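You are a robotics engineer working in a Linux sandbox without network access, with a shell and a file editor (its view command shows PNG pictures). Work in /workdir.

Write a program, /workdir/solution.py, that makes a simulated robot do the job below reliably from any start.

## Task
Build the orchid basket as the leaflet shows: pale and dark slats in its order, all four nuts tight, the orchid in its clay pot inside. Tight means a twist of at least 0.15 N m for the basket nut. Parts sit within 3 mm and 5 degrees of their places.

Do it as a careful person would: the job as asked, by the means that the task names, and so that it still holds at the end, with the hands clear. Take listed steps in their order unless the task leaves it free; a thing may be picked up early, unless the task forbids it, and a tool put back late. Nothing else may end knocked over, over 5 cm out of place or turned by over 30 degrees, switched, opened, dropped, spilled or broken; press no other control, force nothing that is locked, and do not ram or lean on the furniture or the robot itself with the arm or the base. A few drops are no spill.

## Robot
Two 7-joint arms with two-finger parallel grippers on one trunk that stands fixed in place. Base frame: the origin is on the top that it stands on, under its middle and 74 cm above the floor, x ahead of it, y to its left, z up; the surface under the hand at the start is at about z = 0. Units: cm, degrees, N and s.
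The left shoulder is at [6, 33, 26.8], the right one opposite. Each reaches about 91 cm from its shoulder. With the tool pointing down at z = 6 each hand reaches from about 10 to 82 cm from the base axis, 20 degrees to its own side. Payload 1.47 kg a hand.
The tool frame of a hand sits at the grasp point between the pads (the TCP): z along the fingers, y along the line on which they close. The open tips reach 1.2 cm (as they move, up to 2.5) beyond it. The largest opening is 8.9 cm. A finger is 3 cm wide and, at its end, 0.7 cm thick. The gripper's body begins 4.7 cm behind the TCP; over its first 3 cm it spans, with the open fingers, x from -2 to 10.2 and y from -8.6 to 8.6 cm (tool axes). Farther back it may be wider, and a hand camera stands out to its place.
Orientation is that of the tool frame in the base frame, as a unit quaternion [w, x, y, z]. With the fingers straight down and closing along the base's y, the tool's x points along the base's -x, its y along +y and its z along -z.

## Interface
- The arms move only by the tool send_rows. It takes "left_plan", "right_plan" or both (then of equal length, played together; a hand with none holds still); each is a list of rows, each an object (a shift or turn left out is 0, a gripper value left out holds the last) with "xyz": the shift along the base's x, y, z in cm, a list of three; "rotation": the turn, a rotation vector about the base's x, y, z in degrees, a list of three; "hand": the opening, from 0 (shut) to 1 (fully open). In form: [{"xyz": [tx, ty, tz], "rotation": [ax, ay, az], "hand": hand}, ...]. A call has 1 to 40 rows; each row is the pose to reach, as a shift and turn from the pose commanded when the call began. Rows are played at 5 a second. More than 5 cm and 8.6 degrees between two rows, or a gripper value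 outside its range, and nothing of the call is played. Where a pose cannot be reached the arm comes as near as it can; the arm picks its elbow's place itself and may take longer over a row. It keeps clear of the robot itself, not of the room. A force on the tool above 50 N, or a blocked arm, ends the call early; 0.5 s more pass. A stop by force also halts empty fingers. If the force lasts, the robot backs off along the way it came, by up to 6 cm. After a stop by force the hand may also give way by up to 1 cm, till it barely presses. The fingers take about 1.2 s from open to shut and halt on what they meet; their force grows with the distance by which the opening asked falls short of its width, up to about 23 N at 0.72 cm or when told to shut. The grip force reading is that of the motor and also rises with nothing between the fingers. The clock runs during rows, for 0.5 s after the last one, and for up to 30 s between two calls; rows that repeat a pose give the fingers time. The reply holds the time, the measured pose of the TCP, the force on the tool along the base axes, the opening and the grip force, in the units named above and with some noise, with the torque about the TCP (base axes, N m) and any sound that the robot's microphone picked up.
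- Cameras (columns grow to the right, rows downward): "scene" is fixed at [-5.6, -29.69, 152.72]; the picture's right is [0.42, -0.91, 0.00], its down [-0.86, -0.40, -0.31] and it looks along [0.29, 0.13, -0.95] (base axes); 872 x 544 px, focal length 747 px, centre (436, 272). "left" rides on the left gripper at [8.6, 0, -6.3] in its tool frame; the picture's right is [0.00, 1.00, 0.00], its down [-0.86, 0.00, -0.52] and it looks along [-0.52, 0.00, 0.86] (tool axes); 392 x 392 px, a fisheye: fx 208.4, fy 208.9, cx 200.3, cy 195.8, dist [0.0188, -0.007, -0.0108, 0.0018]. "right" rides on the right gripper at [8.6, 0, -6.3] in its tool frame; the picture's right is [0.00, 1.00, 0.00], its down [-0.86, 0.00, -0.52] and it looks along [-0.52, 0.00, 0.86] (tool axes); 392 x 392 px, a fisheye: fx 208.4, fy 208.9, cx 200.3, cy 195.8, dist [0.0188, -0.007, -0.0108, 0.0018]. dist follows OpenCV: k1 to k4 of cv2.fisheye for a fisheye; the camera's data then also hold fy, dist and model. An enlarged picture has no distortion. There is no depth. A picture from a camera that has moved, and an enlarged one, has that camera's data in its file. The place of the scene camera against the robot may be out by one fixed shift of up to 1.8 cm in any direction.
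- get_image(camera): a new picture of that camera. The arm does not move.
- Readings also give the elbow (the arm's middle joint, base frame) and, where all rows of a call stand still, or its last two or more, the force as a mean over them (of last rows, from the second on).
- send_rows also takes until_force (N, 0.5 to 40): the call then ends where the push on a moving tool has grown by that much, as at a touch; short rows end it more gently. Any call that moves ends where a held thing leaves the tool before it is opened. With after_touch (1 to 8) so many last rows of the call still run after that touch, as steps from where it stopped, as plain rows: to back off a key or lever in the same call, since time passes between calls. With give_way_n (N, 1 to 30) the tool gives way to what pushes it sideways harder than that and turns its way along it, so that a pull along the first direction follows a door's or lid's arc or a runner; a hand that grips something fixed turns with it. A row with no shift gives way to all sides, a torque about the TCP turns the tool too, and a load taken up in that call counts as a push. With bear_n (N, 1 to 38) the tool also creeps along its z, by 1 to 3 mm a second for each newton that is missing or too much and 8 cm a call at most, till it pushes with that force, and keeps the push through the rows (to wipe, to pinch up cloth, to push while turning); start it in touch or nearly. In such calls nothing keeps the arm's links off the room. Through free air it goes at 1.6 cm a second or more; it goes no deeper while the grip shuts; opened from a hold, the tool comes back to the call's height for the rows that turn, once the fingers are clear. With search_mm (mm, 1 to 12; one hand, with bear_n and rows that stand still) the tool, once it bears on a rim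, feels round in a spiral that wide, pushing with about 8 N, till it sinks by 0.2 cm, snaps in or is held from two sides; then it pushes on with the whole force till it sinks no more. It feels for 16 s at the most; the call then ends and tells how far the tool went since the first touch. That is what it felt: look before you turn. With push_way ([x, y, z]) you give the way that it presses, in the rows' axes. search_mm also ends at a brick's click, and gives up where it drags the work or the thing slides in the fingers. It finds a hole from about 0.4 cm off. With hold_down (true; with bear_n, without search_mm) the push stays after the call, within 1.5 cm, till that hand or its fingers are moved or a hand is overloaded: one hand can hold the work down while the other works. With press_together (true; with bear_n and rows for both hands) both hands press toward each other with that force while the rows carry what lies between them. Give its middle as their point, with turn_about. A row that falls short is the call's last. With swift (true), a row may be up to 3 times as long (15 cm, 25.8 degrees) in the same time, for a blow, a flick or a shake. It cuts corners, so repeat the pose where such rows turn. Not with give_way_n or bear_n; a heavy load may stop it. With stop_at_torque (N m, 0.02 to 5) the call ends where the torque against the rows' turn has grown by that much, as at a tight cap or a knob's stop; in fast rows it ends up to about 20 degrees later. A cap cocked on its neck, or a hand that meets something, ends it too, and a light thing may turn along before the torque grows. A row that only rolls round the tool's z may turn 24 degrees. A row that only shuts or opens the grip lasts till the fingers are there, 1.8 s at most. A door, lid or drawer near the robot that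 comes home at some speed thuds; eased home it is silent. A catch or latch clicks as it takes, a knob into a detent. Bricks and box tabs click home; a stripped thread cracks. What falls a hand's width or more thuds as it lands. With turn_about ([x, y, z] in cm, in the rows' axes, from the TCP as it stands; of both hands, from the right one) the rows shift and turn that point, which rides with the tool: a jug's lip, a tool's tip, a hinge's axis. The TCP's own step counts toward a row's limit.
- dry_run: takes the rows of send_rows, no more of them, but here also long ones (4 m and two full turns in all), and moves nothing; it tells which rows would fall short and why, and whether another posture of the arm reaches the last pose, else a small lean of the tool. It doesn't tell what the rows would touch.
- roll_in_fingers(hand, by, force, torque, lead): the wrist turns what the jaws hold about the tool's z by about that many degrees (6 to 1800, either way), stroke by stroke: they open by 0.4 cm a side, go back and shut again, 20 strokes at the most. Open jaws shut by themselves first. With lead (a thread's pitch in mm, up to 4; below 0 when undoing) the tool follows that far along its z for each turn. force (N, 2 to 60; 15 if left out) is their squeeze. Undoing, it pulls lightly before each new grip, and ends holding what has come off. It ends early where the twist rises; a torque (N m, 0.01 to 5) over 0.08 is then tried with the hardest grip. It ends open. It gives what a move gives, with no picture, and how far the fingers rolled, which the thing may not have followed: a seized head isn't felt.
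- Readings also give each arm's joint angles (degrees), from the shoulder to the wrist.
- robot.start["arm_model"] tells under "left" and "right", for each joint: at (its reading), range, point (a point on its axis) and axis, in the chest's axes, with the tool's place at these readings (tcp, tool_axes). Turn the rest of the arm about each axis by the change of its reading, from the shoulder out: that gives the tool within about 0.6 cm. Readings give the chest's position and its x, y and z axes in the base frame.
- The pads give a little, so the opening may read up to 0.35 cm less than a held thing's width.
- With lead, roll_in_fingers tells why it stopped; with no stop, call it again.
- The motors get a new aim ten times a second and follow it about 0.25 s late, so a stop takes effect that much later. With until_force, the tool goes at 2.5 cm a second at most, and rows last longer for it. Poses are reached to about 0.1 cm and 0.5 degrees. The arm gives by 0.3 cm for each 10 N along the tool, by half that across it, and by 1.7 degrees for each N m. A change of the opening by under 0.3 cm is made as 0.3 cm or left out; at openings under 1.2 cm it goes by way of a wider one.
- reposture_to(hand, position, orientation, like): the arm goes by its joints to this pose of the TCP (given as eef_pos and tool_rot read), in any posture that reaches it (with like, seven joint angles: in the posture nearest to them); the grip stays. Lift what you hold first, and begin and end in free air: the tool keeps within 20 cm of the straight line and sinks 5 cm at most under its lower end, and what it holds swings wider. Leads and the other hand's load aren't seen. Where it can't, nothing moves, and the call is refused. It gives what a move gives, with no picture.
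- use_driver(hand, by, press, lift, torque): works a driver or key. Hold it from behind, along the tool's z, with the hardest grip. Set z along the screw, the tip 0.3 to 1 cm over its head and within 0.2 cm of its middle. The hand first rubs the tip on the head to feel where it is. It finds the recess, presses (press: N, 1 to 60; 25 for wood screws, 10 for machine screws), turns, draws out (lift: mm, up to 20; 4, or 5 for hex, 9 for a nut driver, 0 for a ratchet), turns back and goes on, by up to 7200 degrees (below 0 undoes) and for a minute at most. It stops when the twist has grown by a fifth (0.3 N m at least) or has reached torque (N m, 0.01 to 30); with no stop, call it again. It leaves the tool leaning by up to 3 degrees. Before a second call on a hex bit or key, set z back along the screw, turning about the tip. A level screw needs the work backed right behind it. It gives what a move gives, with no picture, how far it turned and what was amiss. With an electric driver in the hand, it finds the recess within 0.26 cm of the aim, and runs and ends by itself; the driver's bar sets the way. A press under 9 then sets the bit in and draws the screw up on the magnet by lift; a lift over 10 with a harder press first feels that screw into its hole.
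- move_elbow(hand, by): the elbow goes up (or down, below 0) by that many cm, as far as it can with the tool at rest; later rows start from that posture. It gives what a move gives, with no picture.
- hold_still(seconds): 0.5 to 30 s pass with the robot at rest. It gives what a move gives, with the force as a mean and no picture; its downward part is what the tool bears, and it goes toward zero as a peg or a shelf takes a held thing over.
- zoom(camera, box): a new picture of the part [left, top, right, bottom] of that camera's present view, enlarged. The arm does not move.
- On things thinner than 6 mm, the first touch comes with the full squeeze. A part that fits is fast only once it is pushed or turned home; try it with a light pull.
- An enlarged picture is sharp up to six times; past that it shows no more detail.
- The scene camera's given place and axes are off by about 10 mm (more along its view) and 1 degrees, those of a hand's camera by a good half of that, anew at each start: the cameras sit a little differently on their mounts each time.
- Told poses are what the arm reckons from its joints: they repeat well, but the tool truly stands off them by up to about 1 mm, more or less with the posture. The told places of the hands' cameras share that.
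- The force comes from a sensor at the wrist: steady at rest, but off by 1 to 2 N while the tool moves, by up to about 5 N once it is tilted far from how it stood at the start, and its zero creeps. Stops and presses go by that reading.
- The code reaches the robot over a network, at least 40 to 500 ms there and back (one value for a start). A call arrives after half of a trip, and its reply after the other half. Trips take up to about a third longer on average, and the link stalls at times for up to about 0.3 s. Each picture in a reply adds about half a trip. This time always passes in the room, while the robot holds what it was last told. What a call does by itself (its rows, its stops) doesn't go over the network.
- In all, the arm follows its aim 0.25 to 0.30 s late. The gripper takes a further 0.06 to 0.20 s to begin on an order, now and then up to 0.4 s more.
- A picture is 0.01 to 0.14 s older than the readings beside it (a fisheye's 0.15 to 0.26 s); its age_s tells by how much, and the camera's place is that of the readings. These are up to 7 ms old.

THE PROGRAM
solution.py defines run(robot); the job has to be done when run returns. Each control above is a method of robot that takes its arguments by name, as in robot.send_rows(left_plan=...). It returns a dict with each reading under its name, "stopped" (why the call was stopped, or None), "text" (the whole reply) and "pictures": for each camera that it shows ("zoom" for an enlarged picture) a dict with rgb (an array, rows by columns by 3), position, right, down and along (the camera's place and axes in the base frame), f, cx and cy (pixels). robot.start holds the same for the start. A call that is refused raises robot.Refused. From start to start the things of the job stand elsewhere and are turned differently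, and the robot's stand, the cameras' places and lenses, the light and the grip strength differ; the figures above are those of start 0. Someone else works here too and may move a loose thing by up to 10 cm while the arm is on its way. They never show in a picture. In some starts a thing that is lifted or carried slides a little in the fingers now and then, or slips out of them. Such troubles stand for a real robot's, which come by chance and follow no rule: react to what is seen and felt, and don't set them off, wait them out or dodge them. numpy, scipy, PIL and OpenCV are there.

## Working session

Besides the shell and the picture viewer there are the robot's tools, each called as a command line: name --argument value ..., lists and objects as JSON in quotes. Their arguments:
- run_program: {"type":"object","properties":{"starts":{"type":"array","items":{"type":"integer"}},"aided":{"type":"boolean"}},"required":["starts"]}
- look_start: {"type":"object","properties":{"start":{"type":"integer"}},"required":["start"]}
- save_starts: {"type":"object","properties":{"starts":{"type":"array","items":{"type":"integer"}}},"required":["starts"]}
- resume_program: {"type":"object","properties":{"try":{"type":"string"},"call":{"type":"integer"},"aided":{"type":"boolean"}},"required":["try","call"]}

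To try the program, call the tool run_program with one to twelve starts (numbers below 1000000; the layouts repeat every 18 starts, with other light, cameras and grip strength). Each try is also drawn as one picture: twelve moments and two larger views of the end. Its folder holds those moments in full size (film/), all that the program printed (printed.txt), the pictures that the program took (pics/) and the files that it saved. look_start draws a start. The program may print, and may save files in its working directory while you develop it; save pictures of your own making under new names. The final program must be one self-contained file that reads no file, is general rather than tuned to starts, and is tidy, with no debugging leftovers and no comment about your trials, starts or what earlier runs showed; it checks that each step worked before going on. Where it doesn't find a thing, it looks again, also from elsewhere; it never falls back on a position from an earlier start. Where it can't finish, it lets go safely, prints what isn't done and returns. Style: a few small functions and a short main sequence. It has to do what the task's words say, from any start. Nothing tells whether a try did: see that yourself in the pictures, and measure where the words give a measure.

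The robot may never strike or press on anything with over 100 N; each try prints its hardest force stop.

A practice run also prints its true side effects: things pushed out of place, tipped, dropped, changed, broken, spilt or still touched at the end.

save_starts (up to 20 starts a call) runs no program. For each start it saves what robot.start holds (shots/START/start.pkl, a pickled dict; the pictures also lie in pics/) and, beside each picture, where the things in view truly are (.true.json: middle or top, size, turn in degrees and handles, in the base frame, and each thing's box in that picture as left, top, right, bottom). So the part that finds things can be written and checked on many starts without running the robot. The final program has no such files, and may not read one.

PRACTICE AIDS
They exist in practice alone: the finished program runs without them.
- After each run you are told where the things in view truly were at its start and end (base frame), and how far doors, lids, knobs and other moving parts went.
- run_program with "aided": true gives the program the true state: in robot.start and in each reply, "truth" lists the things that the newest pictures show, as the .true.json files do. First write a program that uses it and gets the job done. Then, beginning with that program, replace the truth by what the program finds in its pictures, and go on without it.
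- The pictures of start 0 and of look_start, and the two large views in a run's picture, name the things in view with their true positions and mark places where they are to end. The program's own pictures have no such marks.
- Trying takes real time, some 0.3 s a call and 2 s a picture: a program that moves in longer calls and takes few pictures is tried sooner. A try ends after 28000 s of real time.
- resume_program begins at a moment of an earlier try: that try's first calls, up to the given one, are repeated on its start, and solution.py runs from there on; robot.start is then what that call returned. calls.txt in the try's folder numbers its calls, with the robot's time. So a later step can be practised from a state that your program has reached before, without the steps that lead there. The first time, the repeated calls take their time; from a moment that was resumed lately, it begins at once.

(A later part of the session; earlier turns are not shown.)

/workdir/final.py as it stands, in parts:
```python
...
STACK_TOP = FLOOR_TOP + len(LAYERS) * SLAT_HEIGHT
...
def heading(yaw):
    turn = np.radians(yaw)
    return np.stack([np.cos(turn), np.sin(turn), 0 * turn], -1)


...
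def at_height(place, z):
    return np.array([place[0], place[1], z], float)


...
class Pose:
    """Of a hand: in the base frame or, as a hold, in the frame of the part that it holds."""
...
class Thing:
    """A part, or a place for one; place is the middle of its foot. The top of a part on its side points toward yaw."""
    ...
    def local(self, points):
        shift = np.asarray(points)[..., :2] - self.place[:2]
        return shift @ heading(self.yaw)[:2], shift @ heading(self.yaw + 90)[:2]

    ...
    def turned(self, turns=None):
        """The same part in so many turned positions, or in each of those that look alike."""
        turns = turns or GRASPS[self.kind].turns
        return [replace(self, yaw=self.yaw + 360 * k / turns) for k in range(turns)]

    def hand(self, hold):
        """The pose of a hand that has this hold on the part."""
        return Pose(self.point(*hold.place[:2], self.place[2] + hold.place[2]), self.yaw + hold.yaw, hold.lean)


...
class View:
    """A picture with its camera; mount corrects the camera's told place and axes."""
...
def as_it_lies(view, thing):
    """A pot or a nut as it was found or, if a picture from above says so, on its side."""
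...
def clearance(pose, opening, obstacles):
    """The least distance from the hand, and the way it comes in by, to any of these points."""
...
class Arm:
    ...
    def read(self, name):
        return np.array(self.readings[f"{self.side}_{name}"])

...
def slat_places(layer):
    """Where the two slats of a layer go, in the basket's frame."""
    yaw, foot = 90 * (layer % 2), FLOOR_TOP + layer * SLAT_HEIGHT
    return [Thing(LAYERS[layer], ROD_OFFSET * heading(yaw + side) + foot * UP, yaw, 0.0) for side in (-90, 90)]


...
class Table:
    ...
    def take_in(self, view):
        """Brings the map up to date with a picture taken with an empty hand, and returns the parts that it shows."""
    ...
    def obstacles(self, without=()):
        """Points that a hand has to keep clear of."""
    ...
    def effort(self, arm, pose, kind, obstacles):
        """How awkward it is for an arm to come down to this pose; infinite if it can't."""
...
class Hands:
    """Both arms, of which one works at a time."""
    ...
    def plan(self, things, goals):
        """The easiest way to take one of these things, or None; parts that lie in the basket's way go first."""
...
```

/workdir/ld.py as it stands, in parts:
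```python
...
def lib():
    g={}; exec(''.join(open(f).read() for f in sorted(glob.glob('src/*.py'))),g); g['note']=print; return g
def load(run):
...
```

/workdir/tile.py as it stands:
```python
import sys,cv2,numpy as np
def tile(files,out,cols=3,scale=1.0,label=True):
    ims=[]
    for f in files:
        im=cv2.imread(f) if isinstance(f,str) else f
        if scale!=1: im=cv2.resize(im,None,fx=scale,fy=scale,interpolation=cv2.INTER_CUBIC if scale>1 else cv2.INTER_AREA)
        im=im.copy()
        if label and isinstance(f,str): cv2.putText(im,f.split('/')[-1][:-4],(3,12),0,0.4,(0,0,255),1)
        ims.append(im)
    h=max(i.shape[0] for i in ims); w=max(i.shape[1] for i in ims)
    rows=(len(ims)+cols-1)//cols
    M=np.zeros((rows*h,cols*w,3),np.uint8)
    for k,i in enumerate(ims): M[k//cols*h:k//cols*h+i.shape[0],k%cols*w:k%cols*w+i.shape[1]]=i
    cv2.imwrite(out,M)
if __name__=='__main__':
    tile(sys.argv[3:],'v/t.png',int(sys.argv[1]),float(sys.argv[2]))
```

View /workdir/v/t.png

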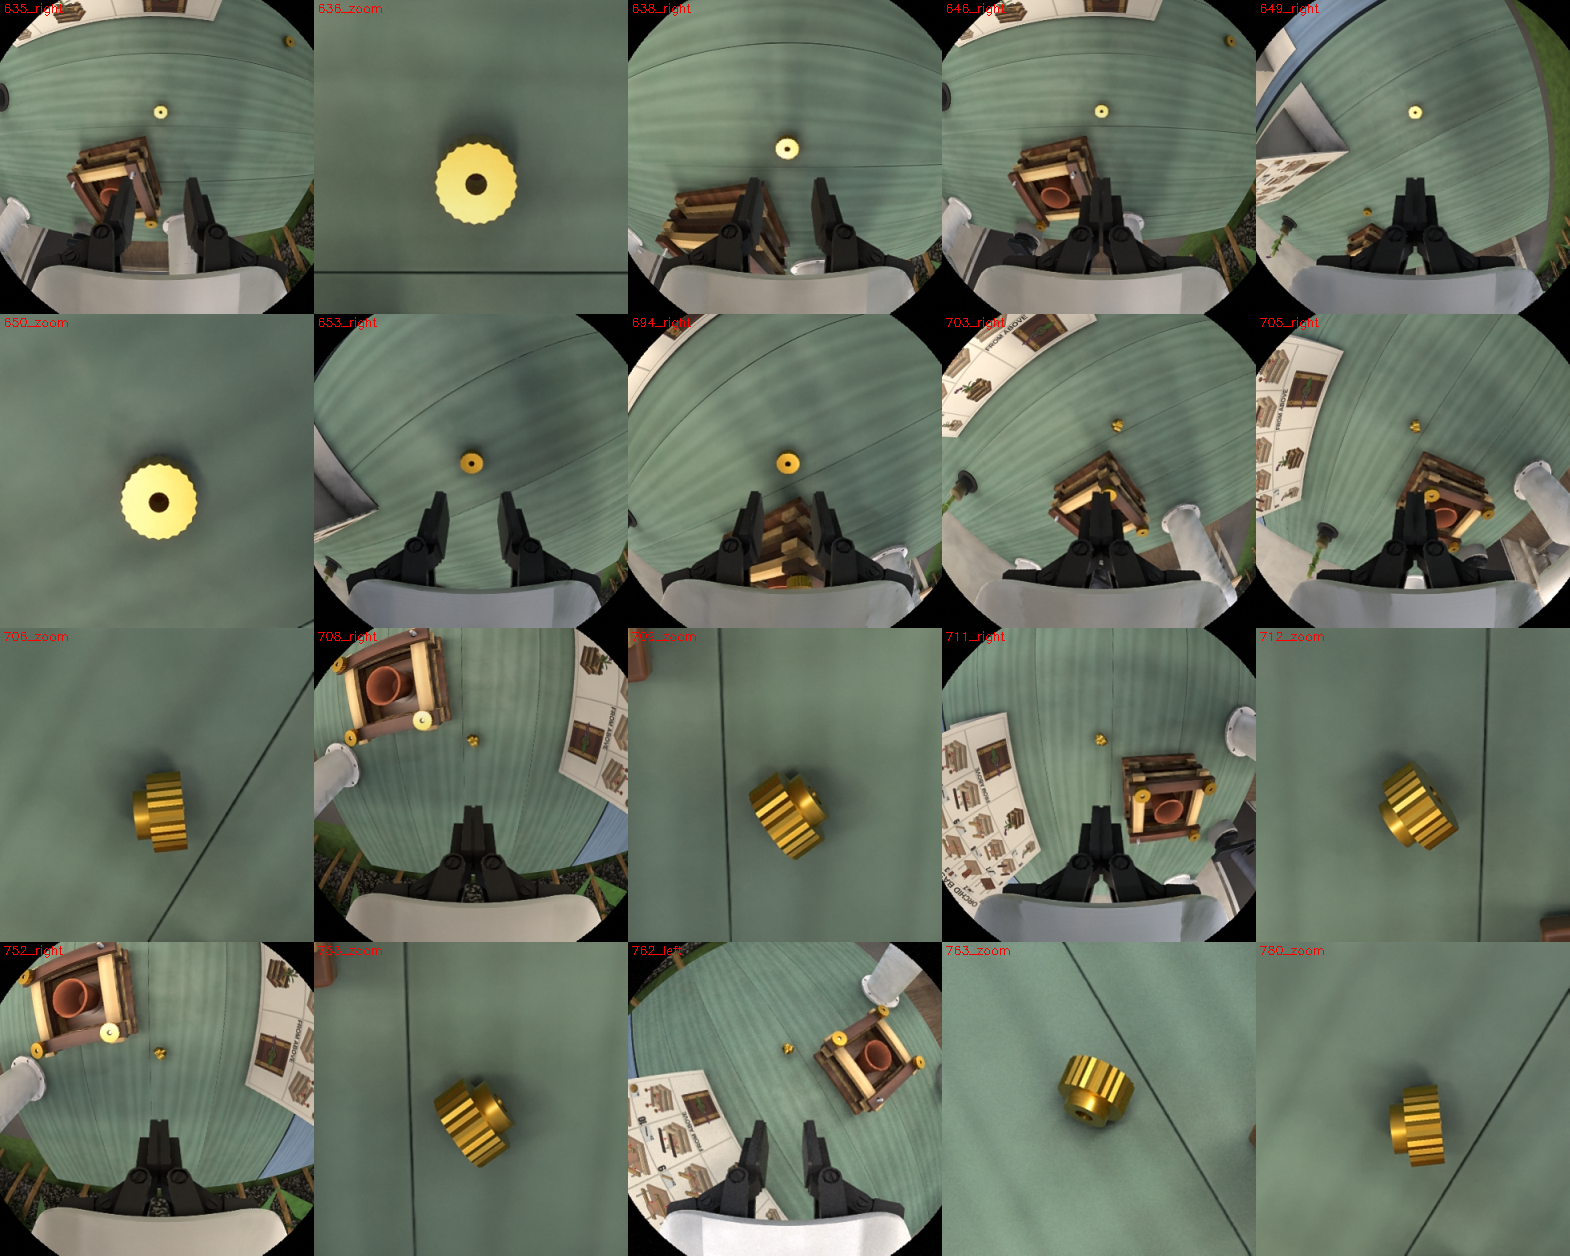

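```bash
cd /workdir; cat t19.py | head -30; cat > t47.py <<'E'
import json,cv2,pickle,numpy as np
from ld import *
g=lib(); globals().update(g)
def pic(run,name):
    J=json.load(open(f'runs/{run}/pics/{name}.json')); J={k:(np.array(v) if isinstance(v,list) else v) for k,v in J.items()}
    J['rgb']=cv2.imread(f'runs/{run}/pics/{name}.png')[...,::-1]; return View(J,np.zeros(6))
class R:
    def __init__(s,i): s.start=pickle.load(open(f'shots/{i}/start.pkl','rb'))
def state(i,basket,yaw):
    h=Hands(R(i)); T=h.table; T.basket=Thing('basket',np.array([*basket,0.]),yaw); T.laid=[s for l in range(7) for s in slat_places(l)]; T.sides=[-75,47]; h.arms[0].wall=46
    return h
if __name__=='__main__':
    h=state(1,(27.3,-17.5),6.); T=h.table; T.capped=[(-6.,-6.),(-6.,6.),(6.,-6.)]
    goals=Thing('nut',at_height((6,6),STACK_TOP),0,0.).turned()
    for a,b in(('705_right','706_zoom'),('708_right','709_zoom'),('711_right','712_zoom')):
        n=[t for t in T.take_in(pic('030_start91',a)) if t.part=='nut']; t=as_it_lies(pic('030_start91',b),n[0]); print(t,T.basket.local(t.place),h.plan([t],goals))
    ob=T.obstacles([t])
    for lean in(-35,-25,-15,0,15,25,35):
        for yaw in(0,90,180,270):
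            tilt=np.sin(np.radians(lean)); hold=Pose(np.array([.5,0,2.65+1.2*abs(tilt)])-2*tilt*heading(yaw),yaw,lean)
            p=t.hand(hold); print(lean,yaw,'clear %.1f'%clearance(p,3.8,ob),[round(T.effort(a,p,t.kind,ob),1) for a in h.arms],end=' | ')
        print()
E
python3 t47.py
```

```text
import sys; sys.argv=sys.argv[:1]
exec(open('t17.py').read())
def setup(i):
    h=Hands(FR(i)); T=h.table; W=truth(i); T.sides=SIDES(i); h.arms[0].wall=T.sides[1]-1
    for t in W:
        c=np.array(t['centre']); n=t['name']
        if 'floor' in n: T.basket=Thing('basket',at_height(c,0),t['yaw'])
        elif n=='orchid': T.things.append(Thing('orchid',at_height(c-1.5*heading(t['yaw']+180),.5),t['yaw']+180))
        elif 'pot' in n: T.things.append(Thing('pot',at_height(c,0)))
        else: T.things.append(Thing(n.split()[0],at_height(c,0),t['yaw']))
    return h
if __name__=='__main__':
  for i,P in((15,(29.6,-22.7)),(16,(40.3,1.2))):
    h=setup(i); T=h.table; s=min(T.things,key=lambda t:gap(t.place,P)); print(i,T.basket,s,T.basket.local(s.place))
    for stack in(2.9,5.3,7.7,10.1):
        T.stack=stack
        for alone in(0,1):
            ob=T.obstacles([s]+([t for t in T.things if t.kind in LAYERS] if alone else []))
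            r=[(round(float(clearance(t.hand(o),3.3,ob)),2),float(round(o.place[0],1)),o.lean,[round(float(T.effort(a,t.hand(o),'pale',ob)),1) for a in h.arms]) for t in s.turned() for o in holds_for('pale')]
            print(stack,alone,sorted(r,key=lambda x:-x[0])[:4])
   lies 0.707611 0.91541886 [-0.32 -0.21  0.  ] -145.0
Thing(kind='nut on its side', place=array([ 39.94, -28.77,   0.  ]), yaw=575.0, score=np.float32(0.91541886)) (np.float64(11.39301716337019), np.float64(-12.52860305627469)) None
   lies 0.7740635 0.91415286 [-0.03 -0.3   0.  ] -145.0
Thing(kind='nut on its side', place=array([ 39.83, -28.8 ,   0.  ]), yaw=575.0, score=np.float32(0.91415286)) (np.float64(11.282294443840689), np.float64(-12.55110942151358)) None
   lies 0.7434442 0.89886826 [-0.19 -0.05  0.  ] -140.0
Thing(kind='nut on its side', place=array([ 39.93, -28.71,   0.  ]), yaw=220.0, score=np.float32(0.89886826)) (np.float64(11.389929462589073), np.float64(-12.47193908063359)) None
-35 0 clear 1.0 [inf, np.float64(4.4)] | -35 90 clear 3.1 [inf, np.float64(1.0)] | -35 180 clear 1.4 [inf, np.float64(1.1)] | -35 270 clear -3.4 [inf, inf] | 
-25 0 clear 0.4 [inf, np.float64(6.3)] | -25 90 clear 3.7 [inf, np.float64(0.6)] | -25 180 clear 1.0 [inf, np.float64(1.2)] | -25 270 clear -2.3 [inf, inf] | 
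-15 0 clear -0.1 [inf, inf] | -15 90 clear 3.2 [inf, np.float64(0.4)] | -15 180 clear 0.4 [inf, np.float64(2.4)] | -15 270 clear -2.3 [inf, inf] | 
0 0 clear -0.3 [inf, inf] | 0 90 clear 0.9 [inf, np.float64(1.5)] | 0 180 clear -0.3 [inf, inf] | 0 270 clear -2.0 [inf, inf] | 
15 0 clear 0.4 [inf, np.float64(18.0)] | 15 90 clear -1.6 [inf, inf] | 15 180 clear -0.1 [inf, inf] | 15 270 clear -0.9 [inf, inf] | 
25 0 clear 1.0 [inf, np.float64(22.6)] | 25 90 clear -2.3 [inf, inf] | 25 180 clear 0.4 [inf, np.float64(3.2)] | 25 270 clear 1.1 [inf, np.float64(2.2)] | 
35 0 clear 1.4 [inf, np.float64(28.0)] | 35 90 clear -3.4 [inf, inf] | 35 180 clear 1.0 [inf, np.float64(1.8)] | 35 270 clear 3.1 [inf, np.float64(2.5)] | 
```

```bash
cd /workdir; python3 - <<'E'
import glob,cv2,re
from tile import tile
ims=[]
for s in (90,92,94,96,97,98,101,103,105,106,107):
    d=f'runs/030_start{s}'
    F=sorted(glob.glob(d+'/pics/*.png'),key=lambda f:int(f.split('/')[-1].split('_')[0]))
    z=[f for f in F if 'zoom' in f][-1]
    for f in (z,F[-1]):
        im=cv2.imread(f); im=cv2.resize(im,(260,260),interpolation=cv2.INTER_AREA); cv2.putText(im,str(s),(3,16),0,.6,(0,0,255),2); ims.append(im)
    C=[l.split()[3] for l in open(d+'/calls.txt') if len(l.split())>3]
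    runs=[len(m) for m in re.findall('r+',''.join('r' if c=='roll_in_fingers' else '.' for c in C))]
    print(s,'roll calls per nut',runs,open(d+'/printed.txt').read().strip())
tile(ims,'v/t.png',6)
E
```

```text
90 roll calls per nut [8, 8, 8, 8] The basket is built.
92 roll calls per nut [8, 8, 8, 8] The basket is built.
94 roll calls per nut [8, 8, 8, 8] The basket is built.
96 roll calls per nut [8, 8, 8, 8] The basket is built.
97 roll calls per nut [8, 8, 8, 8] The basket is built.
98 roll calls per nut [8, 8, 8, 8] The basket is built.
101 roll calls per nut [8, 8, 8, 8] The basket is built.
103 roll calls per nut [8, 8, 8, 8] The basket is built.
105 roll calls per nut [8, 8, 8, 8] The basket is built.
106 roll calls per nut [8, 8, 8, 8] The basket is built.
107 roll calls per nut [8, 8, 8, 8] The basket is built.
```

View /workdir/v/t.png

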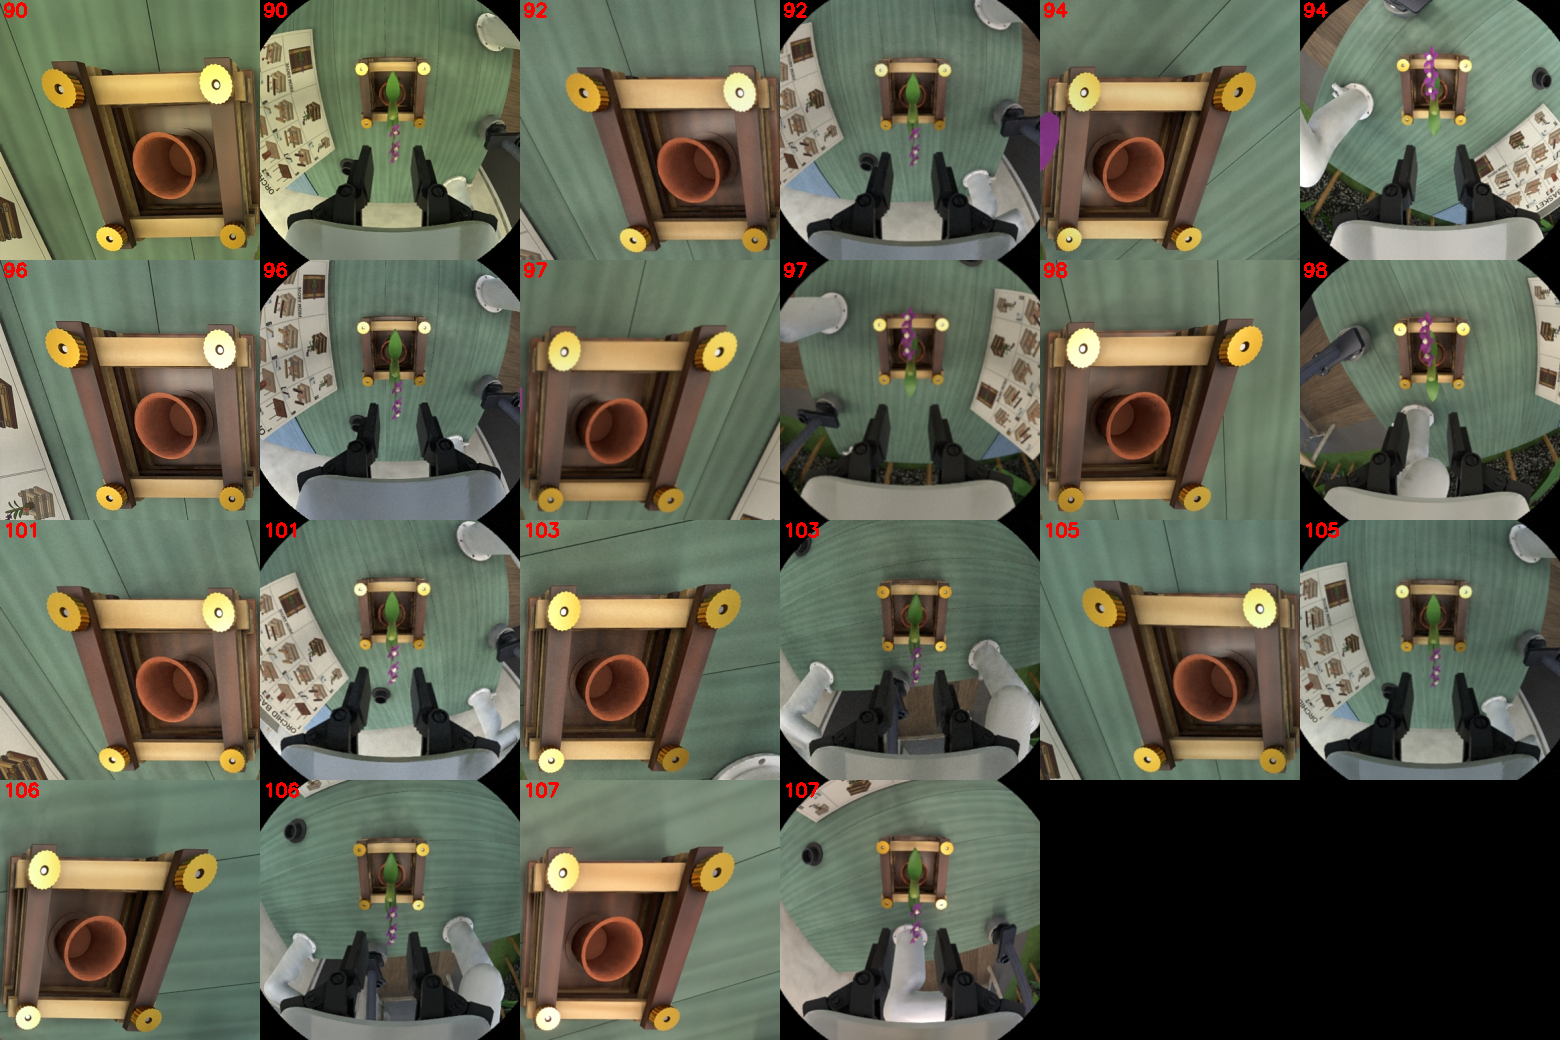

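```bash
cd /workdir && cmp solution.py final_v1.py && wc -l solution.py && ls src
```

```text
1545 solution.py
a_head.py
b_view.py
c_find.py
d_fit.py
e_arm.py
f_table.py
g_job.py
h_steps.py
```

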